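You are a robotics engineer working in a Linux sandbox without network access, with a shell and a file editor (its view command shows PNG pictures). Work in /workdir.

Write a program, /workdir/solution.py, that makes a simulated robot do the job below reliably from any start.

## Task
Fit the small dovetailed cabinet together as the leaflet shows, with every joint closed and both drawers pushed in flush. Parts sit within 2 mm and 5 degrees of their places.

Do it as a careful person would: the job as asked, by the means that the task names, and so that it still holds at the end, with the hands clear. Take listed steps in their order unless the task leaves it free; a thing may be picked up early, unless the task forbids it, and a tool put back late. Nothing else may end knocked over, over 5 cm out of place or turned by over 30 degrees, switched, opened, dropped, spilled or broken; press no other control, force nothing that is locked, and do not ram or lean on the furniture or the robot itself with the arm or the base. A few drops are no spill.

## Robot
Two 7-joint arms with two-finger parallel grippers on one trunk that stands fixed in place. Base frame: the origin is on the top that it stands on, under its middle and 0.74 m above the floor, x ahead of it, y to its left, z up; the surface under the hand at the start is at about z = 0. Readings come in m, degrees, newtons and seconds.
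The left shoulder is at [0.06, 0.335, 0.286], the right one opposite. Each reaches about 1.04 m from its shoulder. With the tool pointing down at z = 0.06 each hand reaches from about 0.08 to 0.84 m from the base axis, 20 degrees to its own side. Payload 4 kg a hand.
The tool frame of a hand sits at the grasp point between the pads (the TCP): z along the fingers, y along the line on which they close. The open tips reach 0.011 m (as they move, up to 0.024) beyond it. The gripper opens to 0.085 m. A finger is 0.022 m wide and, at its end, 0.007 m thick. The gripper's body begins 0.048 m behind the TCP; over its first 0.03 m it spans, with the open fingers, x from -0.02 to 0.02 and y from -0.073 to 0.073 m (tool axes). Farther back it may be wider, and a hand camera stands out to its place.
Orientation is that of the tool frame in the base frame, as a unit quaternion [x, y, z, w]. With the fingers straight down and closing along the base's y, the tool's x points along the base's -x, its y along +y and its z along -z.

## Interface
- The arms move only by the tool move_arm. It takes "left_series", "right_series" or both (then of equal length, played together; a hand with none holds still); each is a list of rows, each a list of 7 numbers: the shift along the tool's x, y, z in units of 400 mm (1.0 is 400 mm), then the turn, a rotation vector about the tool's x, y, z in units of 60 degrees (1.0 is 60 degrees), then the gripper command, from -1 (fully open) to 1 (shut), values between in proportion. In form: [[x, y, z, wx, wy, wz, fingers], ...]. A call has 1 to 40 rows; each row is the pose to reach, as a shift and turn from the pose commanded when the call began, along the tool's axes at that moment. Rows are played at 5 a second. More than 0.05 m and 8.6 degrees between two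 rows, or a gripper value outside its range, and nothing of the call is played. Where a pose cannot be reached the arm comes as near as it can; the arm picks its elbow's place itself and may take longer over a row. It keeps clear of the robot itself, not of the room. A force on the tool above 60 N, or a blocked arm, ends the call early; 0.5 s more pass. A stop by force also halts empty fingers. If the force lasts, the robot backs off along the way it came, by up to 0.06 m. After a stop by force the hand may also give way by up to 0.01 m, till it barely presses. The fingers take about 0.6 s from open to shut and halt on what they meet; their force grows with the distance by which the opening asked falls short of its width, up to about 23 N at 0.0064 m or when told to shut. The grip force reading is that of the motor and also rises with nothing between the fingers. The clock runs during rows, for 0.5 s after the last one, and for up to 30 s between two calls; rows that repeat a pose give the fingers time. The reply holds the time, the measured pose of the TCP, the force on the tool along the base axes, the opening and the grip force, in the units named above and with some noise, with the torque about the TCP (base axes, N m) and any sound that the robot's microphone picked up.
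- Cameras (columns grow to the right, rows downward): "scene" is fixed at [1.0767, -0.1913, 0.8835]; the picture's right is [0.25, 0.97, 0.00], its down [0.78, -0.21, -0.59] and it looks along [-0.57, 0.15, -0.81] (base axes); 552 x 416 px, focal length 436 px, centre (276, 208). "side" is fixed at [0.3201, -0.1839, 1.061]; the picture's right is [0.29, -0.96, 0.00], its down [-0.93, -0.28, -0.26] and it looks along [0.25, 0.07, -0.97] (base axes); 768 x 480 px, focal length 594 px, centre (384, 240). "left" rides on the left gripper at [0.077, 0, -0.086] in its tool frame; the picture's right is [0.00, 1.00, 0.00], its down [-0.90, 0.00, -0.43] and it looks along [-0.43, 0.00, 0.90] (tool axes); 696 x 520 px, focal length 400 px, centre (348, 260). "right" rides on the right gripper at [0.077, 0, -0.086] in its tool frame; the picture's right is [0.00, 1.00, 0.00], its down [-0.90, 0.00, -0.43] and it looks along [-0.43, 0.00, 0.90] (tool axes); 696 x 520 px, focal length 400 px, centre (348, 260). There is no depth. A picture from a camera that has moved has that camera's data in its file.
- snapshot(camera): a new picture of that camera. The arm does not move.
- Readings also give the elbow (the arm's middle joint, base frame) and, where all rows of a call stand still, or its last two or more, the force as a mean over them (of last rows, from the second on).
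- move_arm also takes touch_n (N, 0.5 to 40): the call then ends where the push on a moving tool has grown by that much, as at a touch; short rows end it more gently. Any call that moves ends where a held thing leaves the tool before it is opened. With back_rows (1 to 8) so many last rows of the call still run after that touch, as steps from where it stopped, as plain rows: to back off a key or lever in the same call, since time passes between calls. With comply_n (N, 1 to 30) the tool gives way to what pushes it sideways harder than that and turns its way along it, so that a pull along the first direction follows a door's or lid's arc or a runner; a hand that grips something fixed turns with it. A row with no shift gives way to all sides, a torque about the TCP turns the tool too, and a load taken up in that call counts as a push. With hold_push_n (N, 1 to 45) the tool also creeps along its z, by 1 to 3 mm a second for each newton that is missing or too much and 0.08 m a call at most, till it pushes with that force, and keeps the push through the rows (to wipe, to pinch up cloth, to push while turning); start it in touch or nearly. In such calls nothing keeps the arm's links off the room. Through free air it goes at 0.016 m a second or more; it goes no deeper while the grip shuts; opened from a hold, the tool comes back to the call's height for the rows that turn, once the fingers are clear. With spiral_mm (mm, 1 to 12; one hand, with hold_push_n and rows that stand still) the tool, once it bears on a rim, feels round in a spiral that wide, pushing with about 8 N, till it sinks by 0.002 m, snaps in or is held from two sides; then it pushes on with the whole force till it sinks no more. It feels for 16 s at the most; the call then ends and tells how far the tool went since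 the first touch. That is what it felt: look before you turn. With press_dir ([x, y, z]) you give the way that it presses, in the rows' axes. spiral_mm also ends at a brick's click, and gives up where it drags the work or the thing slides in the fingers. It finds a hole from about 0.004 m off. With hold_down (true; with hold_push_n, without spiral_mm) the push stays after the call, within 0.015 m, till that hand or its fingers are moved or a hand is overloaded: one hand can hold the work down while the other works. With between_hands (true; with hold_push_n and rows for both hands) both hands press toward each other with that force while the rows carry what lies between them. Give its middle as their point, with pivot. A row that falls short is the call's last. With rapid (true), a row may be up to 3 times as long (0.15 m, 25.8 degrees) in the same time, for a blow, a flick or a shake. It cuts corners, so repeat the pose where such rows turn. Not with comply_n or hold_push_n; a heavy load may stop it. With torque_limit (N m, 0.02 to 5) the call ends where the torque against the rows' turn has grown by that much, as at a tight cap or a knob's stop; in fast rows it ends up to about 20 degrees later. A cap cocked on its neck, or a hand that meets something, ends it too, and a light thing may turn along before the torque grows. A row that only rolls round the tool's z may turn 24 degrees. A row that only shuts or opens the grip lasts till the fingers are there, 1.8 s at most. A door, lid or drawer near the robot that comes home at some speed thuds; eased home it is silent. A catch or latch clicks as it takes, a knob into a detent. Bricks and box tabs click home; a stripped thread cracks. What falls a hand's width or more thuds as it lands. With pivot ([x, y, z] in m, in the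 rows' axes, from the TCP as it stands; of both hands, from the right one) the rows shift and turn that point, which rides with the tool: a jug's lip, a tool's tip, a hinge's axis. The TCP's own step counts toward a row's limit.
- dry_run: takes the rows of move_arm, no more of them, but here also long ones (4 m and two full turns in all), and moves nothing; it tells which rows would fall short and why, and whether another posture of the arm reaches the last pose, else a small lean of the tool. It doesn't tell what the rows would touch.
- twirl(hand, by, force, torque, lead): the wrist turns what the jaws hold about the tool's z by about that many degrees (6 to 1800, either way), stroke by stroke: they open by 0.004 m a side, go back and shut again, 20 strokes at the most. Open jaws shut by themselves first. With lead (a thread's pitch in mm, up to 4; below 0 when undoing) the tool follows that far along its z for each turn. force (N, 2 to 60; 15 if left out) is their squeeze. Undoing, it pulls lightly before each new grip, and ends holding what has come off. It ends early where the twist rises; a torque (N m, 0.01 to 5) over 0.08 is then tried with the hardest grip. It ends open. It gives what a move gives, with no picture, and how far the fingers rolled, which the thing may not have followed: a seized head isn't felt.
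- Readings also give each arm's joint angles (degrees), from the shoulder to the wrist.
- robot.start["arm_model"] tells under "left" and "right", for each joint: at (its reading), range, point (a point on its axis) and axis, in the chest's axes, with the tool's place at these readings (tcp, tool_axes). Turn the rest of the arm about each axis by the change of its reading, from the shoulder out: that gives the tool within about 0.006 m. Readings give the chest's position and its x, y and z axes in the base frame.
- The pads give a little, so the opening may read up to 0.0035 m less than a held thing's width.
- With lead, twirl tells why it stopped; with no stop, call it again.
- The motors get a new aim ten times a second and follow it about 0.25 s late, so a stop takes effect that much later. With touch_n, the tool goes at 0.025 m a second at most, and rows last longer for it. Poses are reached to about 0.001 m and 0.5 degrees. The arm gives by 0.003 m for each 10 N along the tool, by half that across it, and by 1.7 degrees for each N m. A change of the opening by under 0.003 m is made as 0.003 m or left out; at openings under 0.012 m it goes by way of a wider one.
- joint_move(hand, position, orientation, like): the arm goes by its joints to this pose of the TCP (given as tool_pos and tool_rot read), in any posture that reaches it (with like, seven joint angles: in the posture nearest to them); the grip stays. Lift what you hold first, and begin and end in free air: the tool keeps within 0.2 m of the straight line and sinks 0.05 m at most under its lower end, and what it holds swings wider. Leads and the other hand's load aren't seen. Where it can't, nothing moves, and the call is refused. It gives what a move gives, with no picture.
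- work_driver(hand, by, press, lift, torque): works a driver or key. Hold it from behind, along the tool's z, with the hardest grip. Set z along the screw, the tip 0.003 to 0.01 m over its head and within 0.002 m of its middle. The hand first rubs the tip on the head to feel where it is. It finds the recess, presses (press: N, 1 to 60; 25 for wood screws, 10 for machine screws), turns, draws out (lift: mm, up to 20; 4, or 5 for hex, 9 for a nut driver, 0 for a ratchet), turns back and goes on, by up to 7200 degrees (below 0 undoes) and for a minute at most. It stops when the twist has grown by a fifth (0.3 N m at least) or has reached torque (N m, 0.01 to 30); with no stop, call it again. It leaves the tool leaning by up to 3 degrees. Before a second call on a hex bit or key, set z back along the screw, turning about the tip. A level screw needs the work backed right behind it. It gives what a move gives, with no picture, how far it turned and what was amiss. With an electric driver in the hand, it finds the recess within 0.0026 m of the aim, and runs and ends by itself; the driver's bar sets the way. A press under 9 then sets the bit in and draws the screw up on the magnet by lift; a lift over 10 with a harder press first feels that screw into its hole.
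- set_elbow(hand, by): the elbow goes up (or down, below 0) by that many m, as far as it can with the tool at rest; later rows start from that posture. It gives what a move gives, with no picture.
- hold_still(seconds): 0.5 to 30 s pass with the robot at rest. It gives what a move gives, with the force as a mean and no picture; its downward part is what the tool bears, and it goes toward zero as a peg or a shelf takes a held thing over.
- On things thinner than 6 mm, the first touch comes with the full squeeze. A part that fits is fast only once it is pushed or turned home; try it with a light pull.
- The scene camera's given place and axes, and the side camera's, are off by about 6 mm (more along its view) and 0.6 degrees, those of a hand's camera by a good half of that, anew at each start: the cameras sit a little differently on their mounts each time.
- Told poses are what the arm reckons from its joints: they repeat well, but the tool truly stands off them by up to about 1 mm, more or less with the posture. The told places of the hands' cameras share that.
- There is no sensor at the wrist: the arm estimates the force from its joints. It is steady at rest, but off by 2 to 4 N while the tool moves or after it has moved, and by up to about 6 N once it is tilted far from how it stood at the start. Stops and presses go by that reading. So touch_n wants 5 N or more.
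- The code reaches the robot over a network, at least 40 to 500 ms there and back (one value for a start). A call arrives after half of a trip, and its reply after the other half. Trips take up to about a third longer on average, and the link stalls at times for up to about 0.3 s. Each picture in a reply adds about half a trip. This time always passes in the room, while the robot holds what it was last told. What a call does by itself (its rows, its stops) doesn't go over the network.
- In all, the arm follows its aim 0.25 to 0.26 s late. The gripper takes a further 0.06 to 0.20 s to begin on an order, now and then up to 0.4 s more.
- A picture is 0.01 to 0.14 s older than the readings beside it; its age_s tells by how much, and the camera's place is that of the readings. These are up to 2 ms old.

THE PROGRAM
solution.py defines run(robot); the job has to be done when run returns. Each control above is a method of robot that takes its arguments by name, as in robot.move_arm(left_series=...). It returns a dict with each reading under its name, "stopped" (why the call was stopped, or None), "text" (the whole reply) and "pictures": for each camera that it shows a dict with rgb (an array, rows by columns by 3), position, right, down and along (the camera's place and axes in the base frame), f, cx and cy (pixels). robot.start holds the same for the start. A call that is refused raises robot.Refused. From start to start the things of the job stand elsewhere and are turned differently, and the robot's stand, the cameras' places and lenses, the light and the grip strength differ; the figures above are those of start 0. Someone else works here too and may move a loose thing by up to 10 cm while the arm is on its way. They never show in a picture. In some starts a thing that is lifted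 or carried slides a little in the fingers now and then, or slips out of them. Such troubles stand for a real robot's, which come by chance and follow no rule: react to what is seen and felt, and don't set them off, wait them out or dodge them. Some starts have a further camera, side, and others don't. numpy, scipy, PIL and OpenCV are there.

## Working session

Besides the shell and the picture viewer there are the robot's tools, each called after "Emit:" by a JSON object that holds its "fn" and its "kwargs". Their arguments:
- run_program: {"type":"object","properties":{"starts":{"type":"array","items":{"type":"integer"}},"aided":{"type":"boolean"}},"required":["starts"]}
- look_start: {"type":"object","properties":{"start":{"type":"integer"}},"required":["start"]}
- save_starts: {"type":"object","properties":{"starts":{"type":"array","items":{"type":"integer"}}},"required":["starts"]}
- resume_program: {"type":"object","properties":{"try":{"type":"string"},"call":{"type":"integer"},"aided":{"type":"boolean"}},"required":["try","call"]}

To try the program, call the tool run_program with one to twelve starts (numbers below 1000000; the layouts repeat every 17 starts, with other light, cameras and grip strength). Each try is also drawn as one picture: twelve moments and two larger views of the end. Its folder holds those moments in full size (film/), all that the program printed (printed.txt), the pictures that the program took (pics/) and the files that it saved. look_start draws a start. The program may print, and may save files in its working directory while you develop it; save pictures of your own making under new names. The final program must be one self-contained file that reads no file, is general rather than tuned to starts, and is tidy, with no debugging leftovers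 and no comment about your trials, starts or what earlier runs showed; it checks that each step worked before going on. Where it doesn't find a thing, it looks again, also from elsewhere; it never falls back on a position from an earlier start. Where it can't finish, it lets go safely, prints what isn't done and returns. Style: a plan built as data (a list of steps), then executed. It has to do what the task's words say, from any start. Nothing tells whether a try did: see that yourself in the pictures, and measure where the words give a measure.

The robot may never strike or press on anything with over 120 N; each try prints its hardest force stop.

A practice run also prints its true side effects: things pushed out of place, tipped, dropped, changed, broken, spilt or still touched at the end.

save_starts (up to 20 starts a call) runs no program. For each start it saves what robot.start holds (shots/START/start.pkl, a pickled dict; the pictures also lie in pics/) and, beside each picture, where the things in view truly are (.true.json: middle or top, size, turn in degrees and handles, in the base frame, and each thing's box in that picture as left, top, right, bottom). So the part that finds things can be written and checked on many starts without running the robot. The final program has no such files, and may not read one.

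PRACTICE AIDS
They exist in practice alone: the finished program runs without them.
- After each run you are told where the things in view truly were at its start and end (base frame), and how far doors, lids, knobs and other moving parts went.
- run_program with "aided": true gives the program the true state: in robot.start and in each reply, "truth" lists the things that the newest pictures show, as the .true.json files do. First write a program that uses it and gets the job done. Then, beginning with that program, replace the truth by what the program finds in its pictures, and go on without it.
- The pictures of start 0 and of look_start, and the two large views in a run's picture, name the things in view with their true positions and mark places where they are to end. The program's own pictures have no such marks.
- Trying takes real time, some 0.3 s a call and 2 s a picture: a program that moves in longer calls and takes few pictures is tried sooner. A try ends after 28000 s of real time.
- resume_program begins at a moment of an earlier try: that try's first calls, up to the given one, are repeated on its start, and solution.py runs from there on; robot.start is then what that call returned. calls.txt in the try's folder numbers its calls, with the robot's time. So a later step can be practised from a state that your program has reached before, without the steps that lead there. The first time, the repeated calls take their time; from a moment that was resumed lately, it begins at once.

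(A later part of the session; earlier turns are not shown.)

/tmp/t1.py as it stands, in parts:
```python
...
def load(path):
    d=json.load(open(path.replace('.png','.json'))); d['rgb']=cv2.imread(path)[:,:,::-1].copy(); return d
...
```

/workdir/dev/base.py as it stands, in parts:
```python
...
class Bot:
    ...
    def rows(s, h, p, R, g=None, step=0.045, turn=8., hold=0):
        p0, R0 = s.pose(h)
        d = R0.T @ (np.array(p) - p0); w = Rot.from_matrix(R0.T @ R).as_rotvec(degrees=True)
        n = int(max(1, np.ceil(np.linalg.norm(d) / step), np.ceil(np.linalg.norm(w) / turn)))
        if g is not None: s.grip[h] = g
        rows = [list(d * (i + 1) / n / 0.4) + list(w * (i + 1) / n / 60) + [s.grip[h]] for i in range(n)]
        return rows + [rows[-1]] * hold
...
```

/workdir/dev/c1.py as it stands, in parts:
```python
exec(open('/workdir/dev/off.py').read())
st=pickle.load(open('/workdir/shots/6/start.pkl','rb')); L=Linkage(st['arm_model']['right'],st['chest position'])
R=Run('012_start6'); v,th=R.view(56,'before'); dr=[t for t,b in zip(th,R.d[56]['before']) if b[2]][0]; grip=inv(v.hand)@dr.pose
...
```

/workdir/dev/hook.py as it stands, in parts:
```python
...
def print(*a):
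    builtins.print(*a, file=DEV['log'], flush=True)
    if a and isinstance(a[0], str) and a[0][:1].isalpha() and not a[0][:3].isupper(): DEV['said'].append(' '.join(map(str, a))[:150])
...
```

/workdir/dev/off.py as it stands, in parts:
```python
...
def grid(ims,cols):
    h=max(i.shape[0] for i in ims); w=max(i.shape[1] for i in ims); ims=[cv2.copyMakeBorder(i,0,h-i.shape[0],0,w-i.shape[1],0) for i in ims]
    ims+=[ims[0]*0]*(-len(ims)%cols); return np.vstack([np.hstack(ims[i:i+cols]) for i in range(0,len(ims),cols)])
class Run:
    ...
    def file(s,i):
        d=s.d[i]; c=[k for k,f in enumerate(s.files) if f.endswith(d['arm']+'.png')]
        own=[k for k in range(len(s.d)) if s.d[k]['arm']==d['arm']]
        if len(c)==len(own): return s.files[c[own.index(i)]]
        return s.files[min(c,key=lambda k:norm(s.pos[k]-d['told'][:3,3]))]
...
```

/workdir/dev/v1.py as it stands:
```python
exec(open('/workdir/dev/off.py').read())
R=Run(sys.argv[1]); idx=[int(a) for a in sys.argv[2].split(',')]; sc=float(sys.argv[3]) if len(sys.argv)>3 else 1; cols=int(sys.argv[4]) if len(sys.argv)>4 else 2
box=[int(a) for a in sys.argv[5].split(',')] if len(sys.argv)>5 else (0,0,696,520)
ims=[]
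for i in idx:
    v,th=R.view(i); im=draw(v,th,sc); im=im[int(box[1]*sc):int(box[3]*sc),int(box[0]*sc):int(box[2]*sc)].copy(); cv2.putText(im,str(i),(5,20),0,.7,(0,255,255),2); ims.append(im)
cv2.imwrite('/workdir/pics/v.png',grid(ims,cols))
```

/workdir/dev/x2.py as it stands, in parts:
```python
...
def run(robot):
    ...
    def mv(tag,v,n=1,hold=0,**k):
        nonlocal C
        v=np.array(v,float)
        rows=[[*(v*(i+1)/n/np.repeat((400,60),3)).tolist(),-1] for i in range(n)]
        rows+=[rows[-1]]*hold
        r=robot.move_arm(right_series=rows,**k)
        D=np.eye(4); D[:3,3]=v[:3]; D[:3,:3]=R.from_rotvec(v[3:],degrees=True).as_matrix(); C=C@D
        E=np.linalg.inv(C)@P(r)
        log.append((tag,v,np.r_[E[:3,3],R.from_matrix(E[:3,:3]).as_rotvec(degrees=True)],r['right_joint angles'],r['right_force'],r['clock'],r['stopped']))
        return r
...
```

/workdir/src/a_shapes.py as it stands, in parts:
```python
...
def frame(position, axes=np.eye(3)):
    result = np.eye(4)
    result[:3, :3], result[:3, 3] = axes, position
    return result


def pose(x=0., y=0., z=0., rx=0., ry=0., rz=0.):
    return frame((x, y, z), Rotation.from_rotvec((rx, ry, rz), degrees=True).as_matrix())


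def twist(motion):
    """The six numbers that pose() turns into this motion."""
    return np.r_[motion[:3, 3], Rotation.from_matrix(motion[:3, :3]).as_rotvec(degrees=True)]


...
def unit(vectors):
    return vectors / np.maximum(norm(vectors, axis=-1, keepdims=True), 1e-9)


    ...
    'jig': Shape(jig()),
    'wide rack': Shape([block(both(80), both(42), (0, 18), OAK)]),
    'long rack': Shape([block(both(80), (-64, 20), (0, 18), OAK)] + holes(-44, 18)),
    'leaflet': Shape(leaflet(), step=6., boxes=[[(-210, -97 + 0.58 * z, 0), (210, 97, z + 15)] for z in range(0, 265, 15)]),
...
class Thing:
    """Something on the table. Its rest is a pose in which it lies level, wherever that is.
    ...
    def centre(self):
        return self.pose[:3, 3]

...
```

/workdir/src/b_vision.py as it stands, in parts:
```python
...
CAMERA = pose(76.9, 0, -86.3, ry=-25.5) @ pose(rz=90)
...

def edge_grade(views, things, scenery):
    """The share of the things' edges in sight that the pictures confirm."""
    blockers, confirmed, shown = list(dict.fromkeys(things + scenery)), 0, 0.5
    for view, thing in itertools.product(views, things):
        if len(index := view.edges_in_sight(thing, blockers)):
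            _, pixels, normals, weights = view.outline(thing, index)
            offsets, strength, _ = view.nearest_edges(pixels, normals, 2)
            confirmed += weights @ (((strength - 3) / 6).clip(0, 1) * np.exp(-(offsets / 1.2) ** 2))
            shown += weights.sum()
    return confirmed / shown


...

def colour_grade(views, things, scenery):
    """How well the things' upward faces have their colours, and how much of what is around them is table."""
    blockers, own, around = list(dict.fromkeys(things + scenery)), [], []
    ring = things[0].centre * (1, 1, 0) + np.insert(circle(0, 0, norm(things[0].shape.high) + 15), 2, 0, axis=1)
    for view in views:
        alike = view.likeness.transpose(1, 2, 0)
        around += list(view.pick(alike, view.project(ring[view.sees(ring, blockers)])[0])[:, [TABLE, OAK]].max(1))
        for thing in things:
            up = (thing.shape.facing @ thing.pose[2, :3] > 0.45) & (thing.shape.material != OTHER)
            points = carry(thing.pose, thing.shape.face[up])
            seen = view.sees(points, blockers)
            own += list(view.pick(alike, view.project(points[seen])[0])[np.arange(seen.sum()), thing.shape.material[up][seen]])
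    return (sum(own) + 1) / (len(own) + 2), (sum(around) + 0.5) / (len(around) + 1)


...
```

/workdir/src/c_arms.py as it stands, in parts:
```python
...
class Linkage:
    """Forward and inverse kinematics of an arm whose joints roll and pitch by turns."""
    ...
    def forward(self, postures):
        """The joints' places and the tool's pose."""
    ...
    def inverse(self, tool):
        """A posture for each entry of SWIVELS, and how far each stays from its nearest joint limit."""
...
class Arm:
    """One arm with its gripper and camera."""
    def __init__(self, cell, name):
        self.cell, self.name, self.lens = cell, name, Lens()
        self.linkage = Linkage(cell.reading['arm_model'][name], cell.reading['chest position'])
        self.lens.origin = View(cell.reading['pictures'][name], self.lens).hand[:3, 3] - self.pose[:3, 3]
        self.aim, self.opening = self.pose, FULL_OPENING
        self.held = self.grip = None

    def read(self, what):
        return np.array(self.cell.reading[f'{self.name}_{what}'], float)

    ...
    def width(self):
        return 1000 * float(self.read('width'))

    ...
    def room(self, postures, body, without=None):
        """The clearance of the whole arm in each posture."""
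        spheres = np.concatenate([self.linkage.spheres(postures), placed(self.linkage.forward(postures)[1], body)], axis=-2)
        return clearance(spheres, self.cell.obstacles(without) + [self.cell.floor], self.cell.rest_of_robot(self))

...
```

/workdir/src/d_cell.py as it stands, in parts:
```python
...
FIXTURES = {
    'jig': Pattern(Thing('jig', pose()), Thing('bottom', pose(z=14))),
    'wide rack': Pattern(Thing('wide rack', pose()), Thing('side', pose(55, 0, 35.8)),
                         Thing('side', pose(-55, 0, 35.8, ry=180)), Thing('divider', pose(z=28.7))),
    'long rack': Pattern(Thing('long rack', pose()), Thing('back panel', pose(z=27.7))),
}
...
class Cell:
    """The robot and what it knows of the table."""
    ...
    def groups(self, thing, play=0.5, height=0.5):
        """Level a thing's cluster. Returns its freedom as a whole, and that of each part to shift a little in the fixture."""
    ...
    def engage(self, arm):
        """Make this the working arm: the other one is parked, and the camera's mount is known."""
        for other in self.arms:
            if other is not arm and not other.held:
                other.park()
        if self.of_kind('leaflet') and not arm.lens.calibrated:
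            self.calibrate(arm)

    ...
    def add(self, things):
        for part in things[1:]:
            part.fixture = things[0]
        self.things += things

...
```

View /workdir/runs/012_start2/film.png

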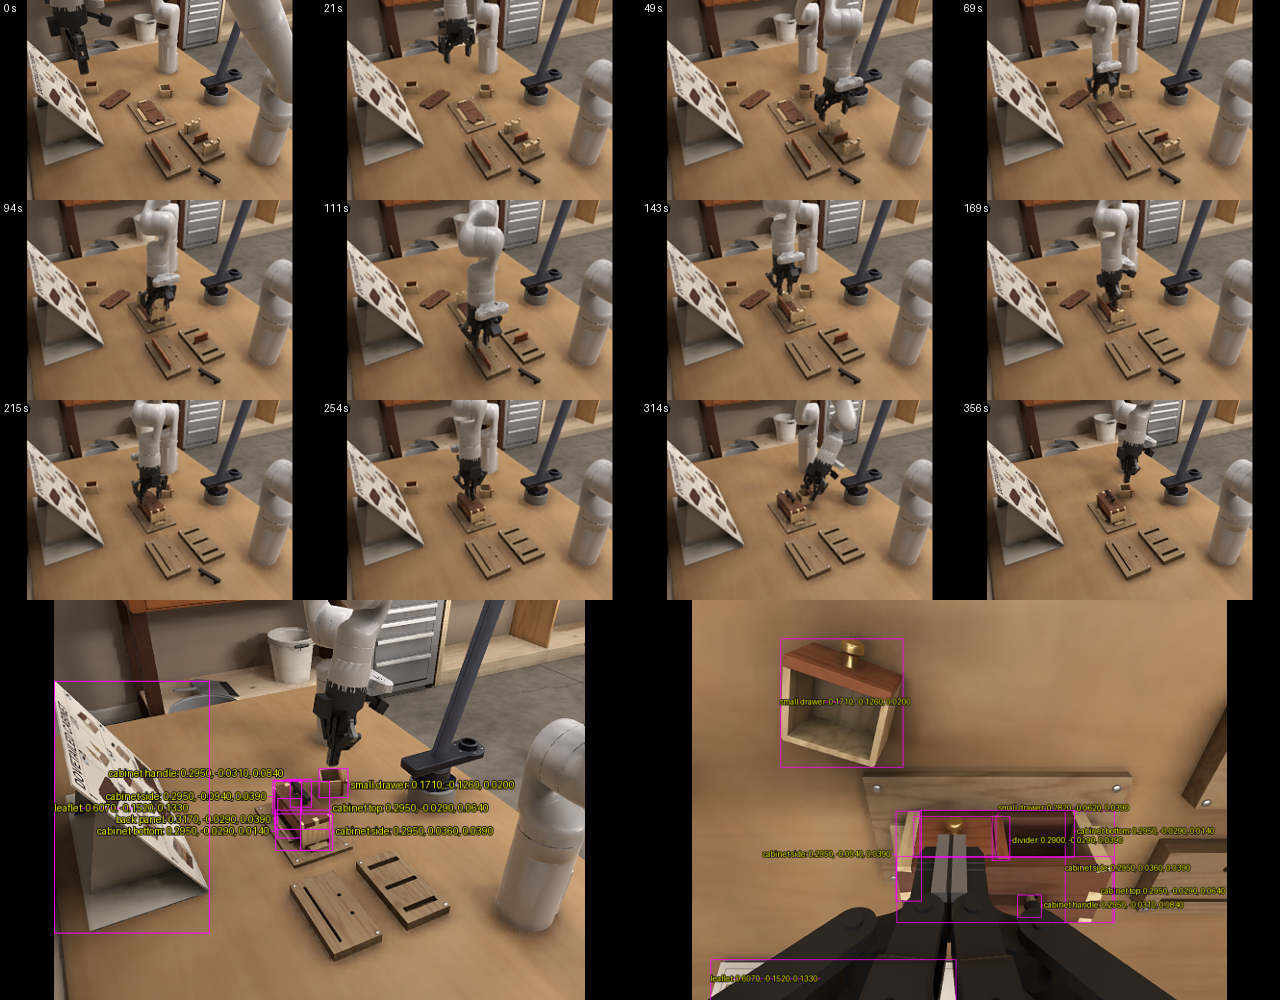

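```bash
cd /workdir; cut -c1-170 runs/012_start2/log.txt | sed -n 141,330p | grep -v "look" ; cat runs/012_start2/printed.txt | tail -30 | cut -c1-400
```

```text
     observe rel [-0.12 -6.46 26.27  0.68  0.25  0.05] grip [-2.67  0.06 23.72] jig [294.68 -29.19   0.56  -0.    -0.13 -89.96] grade 0.72 0.86
  #104 r move_  [285.8 -29.2  64.4] F [1.2 0.8 0.5] w 20.0 t 171  
  #105 r move_  [285.9 -29.8 128.9] F [ 1.2 -0.9 -0.3] w 20.0 t 173  
SEATED divider (array([-0.29, -0.75,  2.07,  0.54,  0.21,  0.13]), np.float64(0.8213683648769566))
===== fit the top
  #107 r move_  [285.7 -30.  129.2] F [ 1.3 -0.3 -1. ] w 84.8 t 175  
NOTCH 1
the right arm has no free way
NOTCH -1
  #108 r joint  [ 354.1 -130.6   83.3] q [ 53.  32.   1. 118.  30.  43.  44.] dq 1 w 85.3 t 181  
  #109 r move_  [ 354.2 -130.6   83.4] F [-0.7  0.2 -0.7] w 85.3 t 182  
     measure top [ 387.16 -189.5     5.07    0.08    0.03   29.87] grade 0.79
TRANSFER (31, 'right', 'top', array([ 387., -190.,    5.]), 'grip', array([  0.,   0.,  17., 180.,   0.,   0.]), 60, 80.0)
  #111 r move_  [ 354.1 -130.6   83.3] F [-0.7  0.2 -0.7] w 80.0 t 184  
  #112 r joint  [ 387.2 -189.6   87. ] q [ 50.  30.  37. 122. -30.  37.  38.] dq 3 w 80.0 t 188  
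     measure top [ 386.79 -189.79    4.96    0.      0.06   29.95] grade 0.84
  #114 r move_  [ 386.5 -190.2   62. ] F [ 0.7  0.3 -0.4] w 80.0 t 189  
  #115 r move_ {'touch_n': 9} [ 387.1 -189.7   22.1] F [-0.2 -0.8 -0.9] w 80.0 t 192  
     measure top [ 386.76 -190.13    5.06   -0.04    0.1    30.05] grade 0.79
  #117 r move_  [ 387.2 -189.6   22.3] F [ 1.1 -1.   1.9] w 60.0 t 194  
  #118 r move_  [ 386.8 -189.8   86.8] F [ 1.  -0.7 -2.3] w 60.0 t 197  
  #119 r joint  [404.3 -51.9 162.4] q [ 51.  23.  19. 109. -15.  41. -52.] dq 0 w 60.0 t 202  
  #120 r joint  [294.9 -30.3 109.1] q [  53.   26.    1.  115.   -0.   39. -141.] dq 1 w 60.0 t 208  
     observe rel [ 1.04  0.12 78.15 -0.26 -0.07  0.16] grip [-0.17  0.09 17.1 ] jig [295.05 -29.78  -0.14  -0.01  -0.36 -89.95] grade 0.84 0.82
  #122 r move_  [294.2 -29.  108.7] F [ 0.6 -2.3 -1.4] w 60.0 t 209  
  #123 r move_ {'touch_n': 9} [294.2 -29.4  94.1] F [ 0.  -0.9 -1.3] w 60.0 t 211  
     observe rel [-0.21 -0.42 62.79 -0.37 -0.27  0.19] grip [-0.13  0.08 17.06] jig [295.   -29.99   0.15   0.16  -0.23 -89.98] grade 0.82 0.80
  #125 r move_  [294.3 -29.4  94.1] F [ 0.3 -1.  -1.8] w 60.0 t 212  
  #126 r move_ {'touch_n': 9} [294.4 -29.6  81.4] F [ 1.  -0.4 -0.7] w 60.0 t 215  
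LEFT 0.38848536691158864
  #127 r move_  [294.5 -29.3  81.3] F [ 0.1 -1.5  6.6] w 60.0 t 217  
  #128 r move_  [294.5 -29.5  81.3] F [ 0.9 -0.5 -0.2] w 60.0 t 218  
     observe rel [-0.26 -0.05 49.8  -0.06  0.16  0.07] grip [-0.23  0.07 17.13] jig [294.71 -29.9    0.44   0.19  -0.23 -89.93] grade 0.76 0.81
  #130 r move_  [294.5 -29.5  81.3] F [ 0.9 -0.4 -0.7] w 72.0 t 219  
  #131 r move_  [294.7 -30.  145.8] F [ 0.8 -1.4 -2.4] w 72.0 t 222  
SEATED top (array([-0.18, -0.17,  0.62,  0.09, -0.01,  0.11]), np.float64(0.8046960680583383))
===== fit the handle
TRANSFER (19, 'right', 'handle', array([277., 331.,  15.]), 'grip', array([  0.,   0.,  25., 180.,   0.,   0.]), 12.1, 32.1)
  #133 r move_  [294.6 -30.1 145.6] F [ 0.7 -1.4 -2.4] w 32.0 t 224  
  #134 r joint  [276.4 330.9 104.4] q [  72.   66.   -0.   32.    0.   82. -138.] dq 1 w 32.0 t 228  
     measure handle [275.72 333.73  13.76  -0.01  -0.01 -65.35] grade 0.69
  #136 r move_  [275.5 333.4  79. ] F [ 1.5  0.1 -0.8] w 32.0 t 230  
  #137 r move_ {'touch_n': 9} [275.6 333.7  38.5] F [-0.8  0.2 -0.5] w 32.0 t 233  
     measure handle [275.16 334.63  12.02  -0.06  -0.09 -65.33] grade 0.75
  #139 r move_ {'touch_n': 9} [274.7 334.6  36.5] F [-1.1  0.7 -0.6] w 32.0 t 234  
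  #140 r move_  [274.8 334.5  37.8] F [-0.2  0.6  0.2] w 12.0 t 236  
  #141 r move_  [275.2 334.4 101.9] F [-0.3 -1.4 -1. ] w 12.0 t 238  
  #142 r joint  [339.3 196.  171.9] q [  63.   41.    2.   71.   -2.   62. -138.] dq 2 w 12.0 t 241  
  #143 r joint  [294.2 -29.  126. ] q [  52.   24.   -0.  114.    0.   41. -142.] dq 0 w 12.0 t 244  
     observe rel [-0.83 -0.38 84.98  0.11  1.08  0.14] grip [-0.47 -0.   26.93] jig [294.9  -29.72   0.16   0.02  -0.12 -89.92] grade 0.59 0.83
  #145 r move_  [294.  -28.8 127.4] F [ 0.7 -1.  -0.4] w 12.0 t 245  
  #146 r move_ {'touch_n': 9} [294.3 -28.7 113.2] F [ 0.6 -1.3 -0.9] w 12.0 t 246  
     observe rel [-1.43 -0.12 71.59  0.01  0.7   0.11] grip [-0.98 -0.07 27.7 ] jig [294.89 -29.7   -0.17   0.11  -0.13 -89.89] grade 0.63 0.81
  #148 r move_  [293.9 -30.  113.5] F [ 0.  -0.3 -1.3] w 12.0 t 248  
  #149 r move_ {'touch_n': 9} [294.2 -28.6 107.3] F [-0.6 -1.  -0.7] w 12.0 t 251 STOP stopped in row 10 (right hand): the force on the tool changed by as much as was ask
LEFT 3.6483564868031477
     observe rel [-1.33 -0.49 65.38  0.06  0.84  0.16] grip [-1.22 -0.07 28.05] jig [294.92 -29.78   0.15  -0.08  -0.14 -89.94] grade 0.66 0.79
  #151 r move_ {'touch_n': 9} [294.2 -28.6 114.6] F [ 1.3 -1.4 -1.6] w 12.0 t 252  
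     observe rel [-1.17 -0.7  72.55 -0.14  0.42  0.17] grip [-1.21 -0.08 28.09] jig [295.06 -29.78   0.06  -0.02  -0.06 -89.91] grade 0.62 0.83
  #153 r move_  [294.  -28.7 114.4] F [ 1.3 -1.4 -1.6] w 12.0 t 254  
  #154 r move_ {'touch_n': 9} [294.6 -28.5 107.4] F [ 0.3 -2.6  5.6] w 12.0 t 256  
LEFT 3.1325340589676376
     observe rel [-1.66 -0.31 65.14 -0.09  0.73  0.34] grip [-1.36 -0.05 28.26] jig [294.94 -29.85  -0.1   -0.01  -0.01 -89.92] grade 0.67 0.77
  #156 r move_ {'touch_n': 9} [294.1 -29.1 114.3] F [ 1.  -0.2 -1.1] w 12.0 t 258  
     observe rel [-0.85 -0.51 72.22 -0.1   0.45  0.35] grip [-1.31 -0.1  28.19] jig [294.88 -29.83  -0.06  -0.02  -0.06 -89.93] grade 0.64 0.80
  #158 r move_  [294.1 -29.2 114.1] F [ 1.  -0.1 -1.1] w 12.0 t 259  
  #159 r move_ {'touch_n': 9} [294.1 -29.  107.3] F [ 1.  -1.5  0.6] w 12.0 t 262 STOP stopped in row 10 (right hand): the force on the tool changed by as much as was ask
LEFT 3.047450385838751
     observe rel [-1.02 -0.66 65.2  -0.11  0.83  0.35] grip [-1.37 -0.07 28.3 ] jig [294.96 -29.84  -0.13  -0.04  -0.09 -89.95] grade 0.66 0.80
  #161 r move_ {'touch_n': 9} [294.5 -28.8 114.9] F [ 0.4  0.4 -1.3] w 12.0 t 264  
     observe rel [-1.24 -0.3  72.64 -0.08  0.78  0.26] grip [-1.32 -0.09 28.23] jig [294.86 -30.    -0.05   0.    -0.04 -89.93] grade 0.63 0.83
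  #163 r move_  [294.4 -28.9 114.7] F [ 0.5  0.4 -1.3] w 12.0 t 265  
  #164 r move_ {'touch_n': 9} [294.6 -28.7 107.3] F [-0.6 -1.   6.2] w 12.0 t 268  
LEFT 3.005326152318792
     observe rel [-1.23 -0.5  65.1  -0.07  1.16  0.42] grip [-1.36 -0.06 28.26] jig [294.97 -29.73  -0.29  -0.1   -0.13 -89.95] grade 0.66 0.76
  #166 r move_ {'touch_n': 9} [294.5 -28.5 114.5] F [-0.4 -0.4 -2.2] w 12.0 t 269  
     observe rel [-1.19 -0.3  72.44 -0.08  0.73  0.24] grip [-1.3  -0.1  28.19] jig [294.85 -29.71  -0.1    0.02  -0.04 -89.92] grade 0.65 0.82
  #168 r move_  [294.5 -28.6 114.3] F [-0.4 -0.3 -2.2] w 12.0 t 271  
  #169 r move_ {'touch_n': 9} [294.2 -28.8 107.4] F [-1.  -1.4  5.7] w 12.0 t 273  
LEFT 3.197770997332491
     observe rel [-1.09 -0.66 65.2  -0.05  1.18  0.4 ] grip [-1.35 -0.07 28.25] jig [294.92 -29.61   0.01  -0.11  -0.12 -89.96] grade 0.67 0.76
  #171 r move_ {'touch_n': 9} [294.5 -28.3 114.3] F [1.1 0.9 0. ] w 12.0 t 275  
     observe rel [-1.61 -0.19 72.02 -0.06  0.75  0.29] grip [-1.29 -0.1  28.19] jig [294.98 -29.7    0.08   0.    -0.02 -89.92] grade 0.62 0.83
  #173 r move_  [294.5 -28.3 114.2] F [1.1 0.8 0.1] w 12.0 t 276  
  #174 r move_ {'touch_n': 9} [294.7 -28.3 107.3] F [-1.4 -1.   6.8] w 12.0 t 279  
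LEFT 2.9020219218241188
     observe rel [-1.31 -0.4  65.17 -0.03  1.18  0.44] grip [-1.33 -0.06 28.24] jig [294.88 -29.82   0.02  -0.24  -0.06 -89.95] grade 0.67 0.75
  #176 r move_  [294.8 -27.8 107.2] F [-1.  -1.8 12.9] w 12.0 t 281  
  #177 r move_  [295.  -27.9 107.4] F [-0.7 -0.8  7.5] w 12.0 t 282  
     observe rel [-1.69 -0.13 65.14 -0.09  1.06  0.45] grip [-1.35 -0.08 28.26] jig [294.91 -29.76   0.04  -0.21  -0.05 -89.94] grade 0.66 0.75
  #179 r move_  [295.  -27.8 107.4] F [0.1 0.3 0.1] w 23.5 t 284  
  #180 r move_  [295.5 -26.7 169.5] F [-0.5 -1.6 -0.9] w 23.5 t 287  
SEATED handle (array([-1.45, -0.25,  1.97, -0.11,  0.88,  0.35]), np.float64(0.7882214814278131))
===== set the right drawer in
TRANSFER (52, 'right', 'drawer', array([ 458., -306.,   20.]), 'grip', array([ -12.,    0.,   20.,  116., -116.,  -21.]), 55, 75.0)
  #182 r move_  [295.4 -26.8 169.2] F [-0.5 -1.6 -0.9] w 75.2 t 290  
  #183 r joint  [ 445.6 -344.3   95.6] q [-18.  29.  -0. 118. -34.  38. -61.] dq 0 w 75.2 t 294  
     measure drawer [ 456.43 -306.97   19.63    0.19   -0.1   -17.19] grade 0.84
  #185 r move_  [ 446.3 -337.2   71.5] F [ 0.4 -0.3 -0.3] w 75.2 t 296  
  #186 r move_ {'touch_n': 9} [ 451.  -324.    34.2] F [ 1.3 -1.  -0.7] w 75.2 t 299  
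     measure drawer [ 456.41 -306.83   19.69    0.23   -0.09  -17.19] grade 0.77
  #188 r move_  [ 451.2 -324.1   34.3] F [ 1.  -1.1 -0.6] w 54.8 t 300  
  #189 r move_  [ 450.8 -324.6   98.6] F [ 1.1  0.7 -2.1] w 54.8 t 303  
  #190 r joint  [ 445.4 -106.7  187.2] q [ 29.  20. -11. 108.  22.  44. -25.] dq 2 w 54.8 t 308  
  #191 r joint  [233. 165. 233.] q [ 75.  22. -20. 115.  78.  45.  13.] dq 2 w 54.8 t 313  
  #192 r joint  [193.5 -61.8  54.2] q [ 76.  34. -19. 139.  77.  38.  14.] dq 1 w 54.8 t 314  
     observe rel [ 33.13 -80.75  27.14   5.62  -0.09  -0.05] grip [-11.93   0.06  19.97] jig [294.02 -29.41   0.48  -0.1   -0.25 -90.18] grade 0.78 0.70
  #194 r move_  [191.9 -60.1  53.9] F [-0.7  0.5 -2.3] w 54.8 t 316  
  #195 r move_ {'touch_n': 9} [207.  -60.6  49.8] F [-1.1  0.  -2. ] w 54.8 t 317  
     observe rel [ 32.16 -67.63  22.73   5.77   0.03  -0.  ] grip [-11.92   0.05  19.94] jig [294.2  -29.49   0.66  -0.23  -0.2  -90.24] grade 0.79 0.71
  #197 r move_  [206.9 -60.5  49.9] F [-1.1  0.  -2. ] w 54.8 t 319  
  #198 r move_ {'touch_n': 9} [215.2 -60.6  50.9] F [-0.2  0.7 -1.2] w 54.8 t 321  
  #199 r move_ {'touch_n': 9} [215.1 -60.3  48.6] F [-0.5  0.6 -1.6] w 54.8 t 322  
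  #200 r move_ {'touch_n': 9} [221.7 -60.2  53.3] F [-0.9 -0.5 -1.1] w 54.8 t 326  
  #201 r move_ {'touch_n': 9} [240.4 -60.5  54.2] F [-0.1 -1.7 -0.9] w 54.8 t 330  
LEFT 0.3511217246322028
     observe rel [ 32.07 -35.8   25.21   0.82   0.05   0.09] grip [-11.99   0.05  19.83] jig [294.24 -29.55   0.59  -0.19  -0.04 -90.19] grade 0.73 0.77
  #203 r move_  [240.5 -60.5  54.3] F [-0.3 -0.2 -0.1] w 67.3 t 332  
  #204 r move_  [218.  -59.9 115.2] F [-0.5 -0.1 -1.4] w 67.3 t 334  
SEATED drawer (array([  0.54, -24.57,  -0.07,   2.27,   0.19,  -0.16]), np.float64(0.7401587166762101))
===== push the right drawer flush
  #206 r move_  [217.9 -60.1 114.9] F [-0.6 -0.1 -1.4] w 0.0 t 337  
  #207 r joint  [194.9 -60.4 122.2] q [ 33.  24. -50. 131.  45.  41.  62.] dq 0 w 0.0 t 339  
  #208 r move_ {'touch_n': 9} [206.2 -60.3  58.3] F [ 0.8 -0.6 -0.4] w 0.0 t 342  
  #209 r move_ {'touch_n': 9} [233.5 -60.7  58.4] F [-1.1  0.4 -1.5] w 0.0 t 347  
  #210 r move_  [216.8 -60.7  68.1] F [ 0.7 -1.3 -1.4] w 0.0 t 348  
PUSHED 3.2198615331519775 (array([ 0.57, -2.6 ,  0.17,  0.  ,  0.06, -0.13]), np.float64(0.31278781971940817)) 2.7260259251150387
  #212 r move_  [229.7 -61.4  58.1] F [ 0.9 -0.1 -0.3] w 0.0 t 350  
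  #213 r move_ {'touch_n': 9} [235.7 -60.9  58.4] F [ 0.2 -0.9 -0.1] w 0.0 t 352  
  #214 r move_  [218.9 -60.3  68.7] F [0.  0.  0.5] w 0.0 t 354  
PUSHED 1.087531376618763 (array([ 0.45, -0.18,  0.11,  0.  ,  0.07, -0.29]), np.float64(0.3582501684513213)) 0.4419493077081711
  #216 r move_  [207.1 -60.8 132.6] F [-0.2 -0.6 -1.9] w 0.0 t 356  
===== set the left drawer in
TRANSFER None
Traceback (most recent call last):
  File "solution.py", line 1330, in run
    try: _run(robot)
         ~~~~^^^^^^^
  File "solution.py", line 1264, in run
    action(job, *arguments)
    ~~~~~~^^^^^^^^^^^^^^^^^
  File "solution.py", line 1278, in g
    r = f(*a, **k)
  File "solution.py", line 1201, in fit
    self.cell.engage(transfer.arm)
                     ^^^^^^^^^^^^
AttributeError: 'NoneType' object has no attribute 'arm'

real 567 cpu 22 ['CRASH ine 1278, in g\n    r = f(*a, **k)\n  File "solution.py", line 1201, in fit\n    self.cell.engage(transfer.arm)\n                     ^^^^^^^^^^^^\nAttributeError: \'NoneType\' object has no attribute \'arm\'\n']
```

```bash
cd /workdir; ls shots/2 shots/2/pics; python3 -c "
import json,glob
for f in glob.glob('shots/2/pics/*scene.true.json')+glob.glob('shots/2/*scene.true.json'): print(open(f).read()[:3000])
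"; cat tab.py | head -30
```

```text
shots/2:
pics
start.pkl

shots/2/pics:
000_left.json
000_left.png
000_left.true.json
000_right.json
000_right.png
000_right.true.json
000_scene.json
000_scene.png
000_scene.true.json
000_side.json
000_side.png
000_side.true.json
{"time_s": 0.0, "things": [{"name": "cabinet top", "centre": [0.387, -0.19, 0.005], "size": [0.14, 0.06, 0.01], "yaw": 30.0, "tilt": 0, "foot_top_z": [0.0, 0.01], "box": [151, 185, 215, 229]}, {"name": "cabinet side", "centre": [0.215, 0.255, 0.036], "size": [0.01, 0.06, 0.059], "yaw": 90.0, "tilt": 180, "foot_top_z": [0.006, 0.065], "box": [363, 286, 402, 325]}, {"name": "small drawer", "centre": [0.171, -0.126, 0.02], "size": [0.055, 0.062, 0.039], "yaw": -110.0, "tilt": 0, "foot_top_z": [0.0, 0.039], "box": [275, 175, 305, 205]}, {"name": "cabinet side", "centre": [0.215, 0.145, 0.036], "size": [0.01, 0.06, 0.059], "yaw": -90.0, "tilt": 0, "foot_top_z": [0.006, 0.065], "box": [326, 246, 361, 281]}, {"name": "small drawer", "centre": [0.457, -0.307, 0.02], "size": [0.055, 0.062, 0.039], "yaw": -17.0, "tilt": 0, "foot_top_z": [0.0, 0.039], "box": [119, 168, 149, 197]}, {"name": "divider", "centre": [0.215, 0.2, 0.029], "size": [0.008, 0.049, 0.046], "yaw": -90.0, "tilt": 0, "foot_top_z": [0.006, 0.052], "box": [347, 273, 377, 301]}, {"name": "back panel", "centre": [0.367, 0.2, 0.028], "size": [0.127, 0.004, 0.04], "yaw": -90.0, "tilt": 0, "foot_top_z": [0.008, 0.048], "box": [259, 285, 300, 356]}, {"name": "cabinet handle", "centre": [0.276, 0.333, 0.015], "size": [0.072, 0.012, 0.029], "yaw": -65.0, "tilt": 0, "foot_top_z": [0.0, 0.029], "box": [355, 348, 403, 385]}, {"name": "leaflet", "centre": [0.607, -0.152, 0.133], "size": [0.42, 0.193, 0.265], "yaw": -90.0, "tilt": 0, "foot_top_z": [0.0, 0.265], "box":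 [0, 84, 161, 346]}, {"name": "cabinet bottom", "centre": [0.295, -0.03, 0.014], "size": [0.14, 0.06, 0.01], "yaw": -90.0, "tilt": 0, "foot_top_z": [0.009, 0.019], "box": [230, 208, 286, 260]}]}
import json,pickle,glob,sys
import numpy as np
for s in sorted(int(x.split('/')[1]) for x in glob.glob('shots/*')):
    seen={}
    for f in glob.glob(f'shots/{s}/pics/*.true.json'):
        for t in json.load(open(f))['things']:
            seen[(t['name'],tuple(t['centre']))]=t
    d=pickle.load(open(f'shots/{s}/start.pkl','rb'))
    print('---',s,list(d['pictures']),'L',d['left_tool_pos'],d['left_tool_rot'],'R',d['right_tool_pos'],d['right_tool_rot'],'chest',d['chest position'], 'f',d['pictures']['left']['f'],d['pictures']['right']['f'])
    for k in sorted(seen):
        t=seen[k]; print('  ',t['name'].ljust(15),t['centre'],t['size'],t['yaw'],t['tilt'],t['foot_top_z'])
```

```bash
cd /workdir; python3 dev/v1.py 012_start2 18,19,20,21 1 2; python3 - <<'E'
exec(open('/workdir/dev/off.py').read())
R=Run('012_start2')
print([(i,d['n']) for i,d in enumerate(R.d)])
ims=[cv2.imread(R.file(i)) for i in (29,35,36,37)]
cv2.imwrite('/workdir/pics/w.png',grid(ims,2))
E
```

```text
[(0, 5), (1, 8), (2, 12), (3, 15), (4, 18), (5, 21), (6, 24), (7, 29), (8, 32), (9, 37), (10, 40), (11, 43), (12, 46), (13, 51), (14, 54), (15, 59), (16, 62), (17, 65), (18, 68), (19, 73), (20, 76), (21, 81), (22, 84), (23, 87), (24, 90), (25, 95), (26, 98), (27, 103), (28, 106), (29, 110), (30, 113), (31, 116), (32, 121), (33, 124), (34, 129), (35, 132), (36, 135), (37, 138), (38, 144), (39, 147), (40, 150), (41, 152), (42, 155), (43, 157), (44, 160), (45, 162), (46, 165), (47, 167), (48, 170), (49, 172), (50, 175), (51, 178), (52, 181), (53, 184), (54, 187), (55, 193), (56, 196), (57, 202), (58, 205), (59,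 211), (60, 215)]
```

View /workdir/pics/v.png

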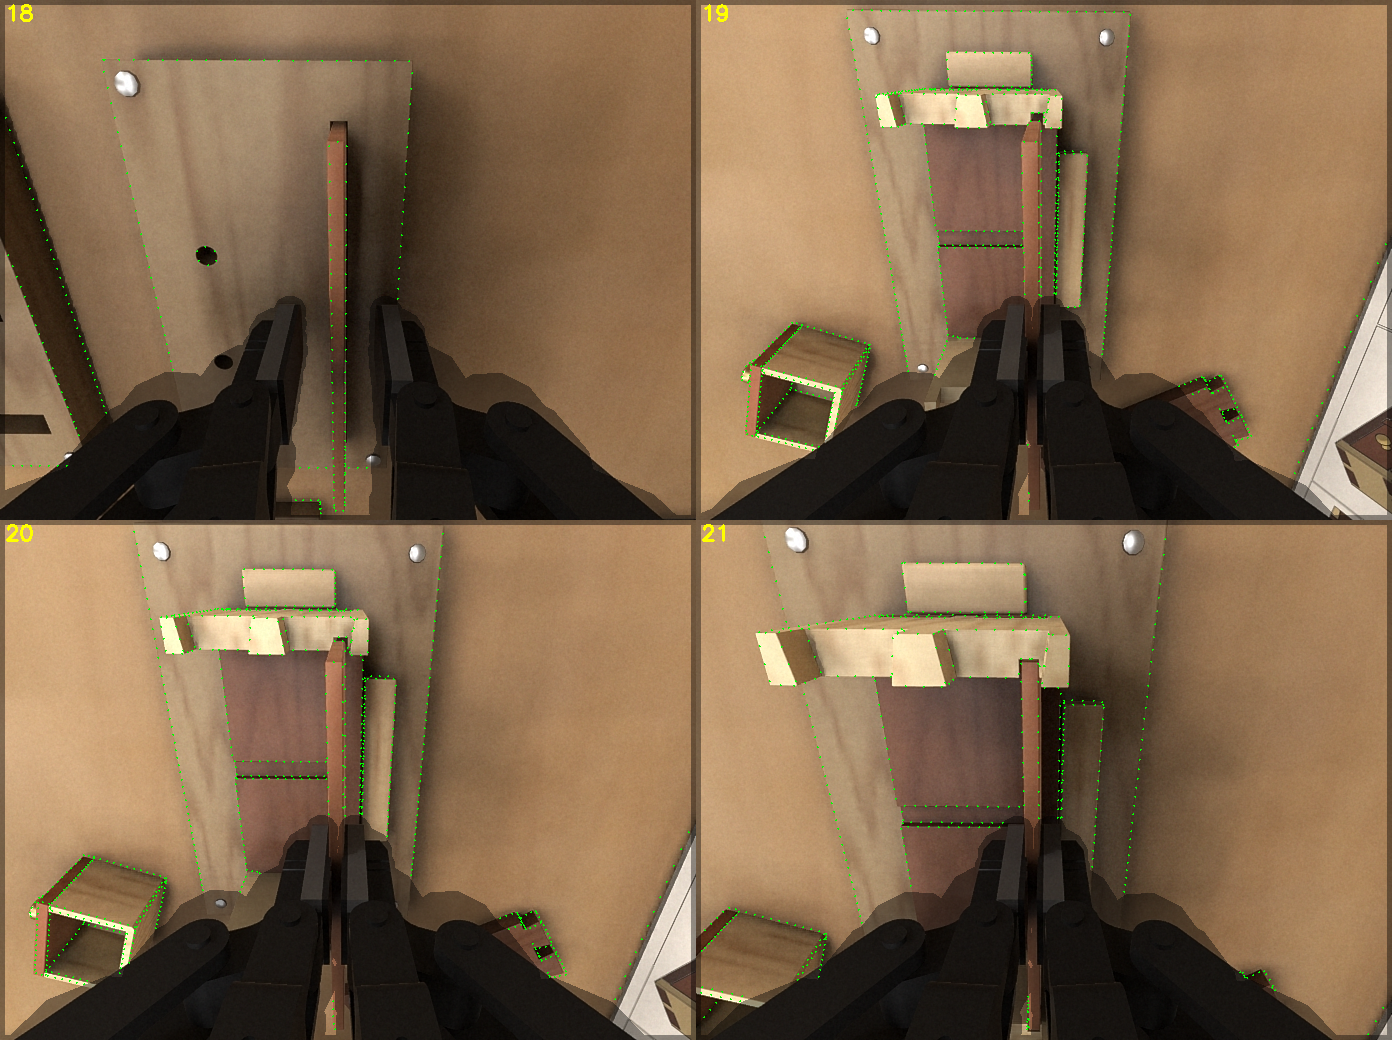

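View /workdir/pics/w.png

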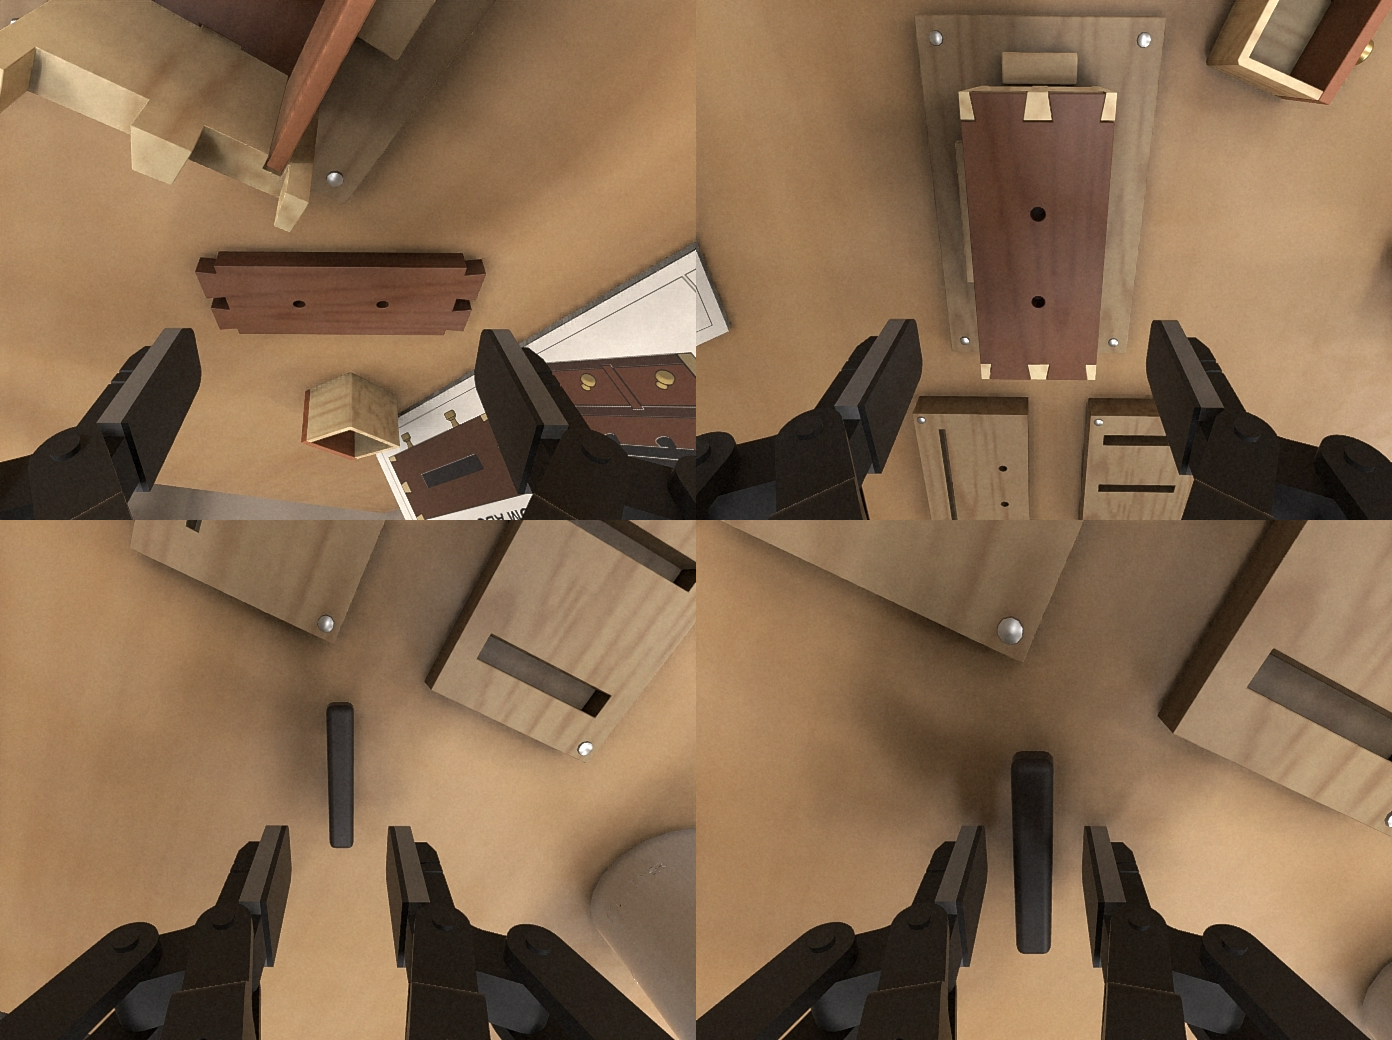

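```bash
cd /workdir; cat > dev/fake.py <<'E'
"""Offline stand-in for the robot: kinematics only, perception stubbed."""
exec(open('/workdir/dev/off.py').read())
import json, traceback
def layout(s):
    seen = {}
    for k in [x for x in map(int, os.listdir('/workdir/shots')) if x % 17 == s % 17]:
        for f in glob.glob(f'/workdir/shots/{k}/pics/*.true.json'):
            for t in json.load(open(f))['things']: seen[(t['name'], tuple(np.round(t['centre'], 2)))] = t
    by = {}
    for (n, _), t in seen.items():
        if all(norm(np.array(t['centre']) - o['centre']) > .01 for o in by.get(n, [])): by.setdefault(n, []).append(t)
    P = lambda t: pose(*1000 * np.array(t['centre']), rz=t['yaw'])
    b = P(by['cabinet bottom'][0]); J = b @ pose(z=-b[2, 3]); groups = []
    def fixture(name, at): return [Thing(k, at @ o, o) for k, o in FIXTURES[name].things] if 0 else None
    groups.append([Thing('jig', J), Thing('bottom', J @ pose(z=14))])
    W, L = J @ pose(-230, -80), J @ pose(-230, 72)
    groups.append([Thing('wide rack', W), Thing('side', W @ pose(55, 0, 35.8)), Thing('side', W @ pose(-55, 0, 35.8, ry=180)), Thing('divider', W @ pose(z=28.7))])
    groups.append([Thing('long rack', L), Thing('back panel', L @ pose(z=27.7))])
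    l = P(by['leaflet'][0]); groups.append([Thing('leaflet', l @ pose(z=-l[2, 3]))])
    for name, kind, z in (('cabinet top', 'top', 5), ('small drawer', 'drawer', 19.5), ('cabinet handle', 'handle', 14.5)):
        for t in by.get(name, []):
            p = P(t); rest = pose(z=z)
            if t['tilt'] > 45: rest = pose(z=5.5) @ pose(rx=103)
            p[2, 3] = 0; groups.append([Thing(kind, p @ rest, rest)])
    return groups
class Refused(Exception): pass
class Fake:
    Refused = Refused
    def __init__(s, n):
        s.start = pickle.load(open(f'/workdir/shots/{n}/start.pkl', 'rb')); s.r = dict(s.start); s.r['stopped'] = None
        s.L = {h: Linkage(s.start['arm_model'][h], s.start['chest position']) for h in ('left', 'right')}
        s.calls = 0; s.width = {}; s.notes = []; s.clock = 0
    def set(s, h, q, T):
        s.r = dict(s.r); s.r[h + '_joint angles'] = q; s.r[h + '_tool_pos'] = T[:3, 3] / 1000; s.r[h + '_tool_rot'] = Rotation.from_matrix(T[:3, :3]).as_quat(); s.calls += 1
    def T(s, h): return frame(1000 * np.array(s.r[h + '_tool_pos']), Rotation.from_quat(s.r[h + '_tool_rot']).as_matrix())
    def joint_move(s, hand, position, like, orientation):
        q0, q1 = np.array(s.r[hand + '_joint angles']), np.array(like); p = s.L[hand].forward(np.linspace(q0, q1, 30))[1][:, :3, 3]
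        d = unit(p[-1] - p[0]); off = norm(p - p[0] - np.outer(((p - p[0]) @ d).clip(0, norm(p[-1] - p[0])), d), axis=1).max(); sink = min(p[0, 2], p[-1, 2]) - p[:, 2].min()
        if off > 190 or sink > 45: s.notes.append('joint_move off %.0f sink %.0f' % (off, sink))
        s.set(hand, q1, frame(1000 * np.array(position), Rotation.from_quat(orientation).as_matrix())); return s.r
    def move_arm(s, **a):
        for h in ('left', 'right'):
            if h + '_series' not in a: continue
            T0, q = s.T(h), np.array(s.r[h + '_joint angles']); rows = np.array(a[h + '_series'])
            for row in rows[[len(rows) // 2, -1]]:
                T = T0 @ pose(*row[:6] * np.repeat((400, 60), 3)); P, room = s.L[h].inverse(T); k = (abs(P - q).max(1) + 1000 * (room < 1)).argmin()
                if room[k] < 1 or abs(P[k] - q).max() > 60: s.notes.append('line jump %.0f room %.0f at %s' % (abs(P[k] - q).max(), room[k], T[:3, 3].round()))
                q = P[k]
            s.set(h, q, T); w = (1 - row[6]) / 2 * 85
            s.r[h + '_width'] = max(w, s.width.get(h, 0)) / 1000
            if w > 0: s.width[h] = 0
        return s.r
class Dummy:
    def __init__(s, arm): s.hand = arm.pose; s.pose = arm.pose @ CAMERA
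def stub(n, groups=None):
    robot = Fake(n); groups = groups or layout(n); G = globals()
    def survey(c):
        c.walls = [Thing('wall', groups[0][0].pose @ pose(y=420))]
        for g in groups: c.add(g)
        c.jig = groups[0][0]; c.floor = FLOOR
        c.engage(c.arms[0])
    Cell.survey = survey; Arm.look = lambda a: Dummy(a); G['fit'] = lambda *a, **k: None; G['edge_grade'] = lambda *a, **k: 0.9
    G['colour_grade'] = lambda *a, **k: (0.9, 0.9)
    return robot
E
python3 - <<'E'
exec(open('/workdir/dev/fake.py').read())
for s in range(17):
    g=layout(s); J=g[0][0].pose
    print(s,'jig',twist(J)[[0,1,5]].round(),[(x[0].kind[:3],*x[0].centre[:2].round().astype(int).tolist(),round(np.degrees(np.arctan2(x[0].pose[1,0],x[0].pose[0,0])))) for x in g[3:]])
E
```

```text
0 jig [530.  45.   0.] [('lea', 580, 358, 3), ('top', 632, 143, 161), ('dra', 639, -89, 141), ('dra', 809, -163, 99), ('han', 198, 71, -100)]
1 jig [195. -30. -90.] [('lea', 499, 2, -97), ('top', 15, -149, -123), ('dra', 384, -295, 138), ('dra', 186, -167, 70), ('han', 222, 90, -165)]
2 jig [295. -30. -90.] [('lea', 607, -152, -90), ('top', 387, -190, 30), ('dra', 171, -126, -110), ('dra', 457, -307, -17), ('han', 276, 333, -65)]
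3 jig [295. -30. -90.] [('lea', 612, 7, -85), ('top', 74, -190, 118), ('dra', 170, 7, -40), ('dra', 389, 55, -146), ('han', 151, 171, -68)]
4 jig [295.  20. -90.] [('lea', 623, -98, -90), ('top', 158, -51, -112), ('dra', 431, 109, 135), ('dra', 378, -169, 71), ('han', 221, 381, 81)]
5 jig [245.  20. -90.] [('lea', 582, 21, -90), ('top', 293, -150, 42), ('dra', 166, -302, 163), ('dra', 135, -113, -159), ('han', 137, -19, -44)]
6 jig [295.  70. -90.] [('lea', 581, 95, -88), ('top', 352, -79, -160), ('dra', 85, -183, -138), ('dra', 201, -214, -178), ('han', 177, 19, -22)]
7 jig [ 470.  -45. -180.] [('lea', 590, -329, -179), ('top', 206, -44, -151), ('dra', 290, -160, -71), ('dra', 223, 136, -152), ('han', 631, 107, 171)]
8 jig [580.  -5.   0.] [('lea', 691, 285, -12), ('top', 936, -66, -99), ('dra', 551, 87, 11), ('dra', 718, 22, 77), ('han', 451, -97, -70)]
9 jig [345.  70. -90.] [('lea', 658, 45, -93), ('top', 236, -146, -162), ('dra', 197, -12, -25), ('dra', 461, 19, 79), ('han', 470, 166, -173)]
10 jig [295. -30. -90.] [('lea', 601, -54, -91), ('top', 392, -114, 85), ('dra', 305, -245, 146), ('dra', 183, -261, 114), ('han', 163, -91, 151)]
11 jig [295.  70. -90.] [('lea', 630, 160, -89), ('top', 343, -210, -169), ('dra', 123, 9, -26), ('dra', 192, -99, -54), ('han', 427, 115, -56)]
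12 jig [580.  -5.   0.] [('lea', 625, 319, 1), ('top', 648, -142, 14), ('dra', 826, -177, 163), ('dra', 602, 135, -156), ('han', 582, -98, -6)]
13 jig [295. 120. -90.] [('lea', 579, 35, -91), ('top', 131, 63, -75), ('dra', 402, 122, 67), ('dra', 231, -208, 8), ('han', 268, 399, 96)]
14 jig [245. -30. -90.] [('lea', 546, -76, -98), ('top', 118, -128, -119), ('dra', 338, -220, 99), ('dra', 184, -267, -96), ('han', 87, -95, -113)]
15 jig [245. -30. -90.] [('lea', 562, 1, -87), ('top', 341, -291, -176), ('dra', 345, 53, 98), ('dra', 111, 49, 96), ('han', 394, 161, -85)]
16 jig [345.  70. -90.] [('lea', 644, 32, -100), ('top', 319, -148, -1), ('dra', 244, -320, -127), ('dra', 181, -220, -55), ('han', 430, 17, -53)]
```

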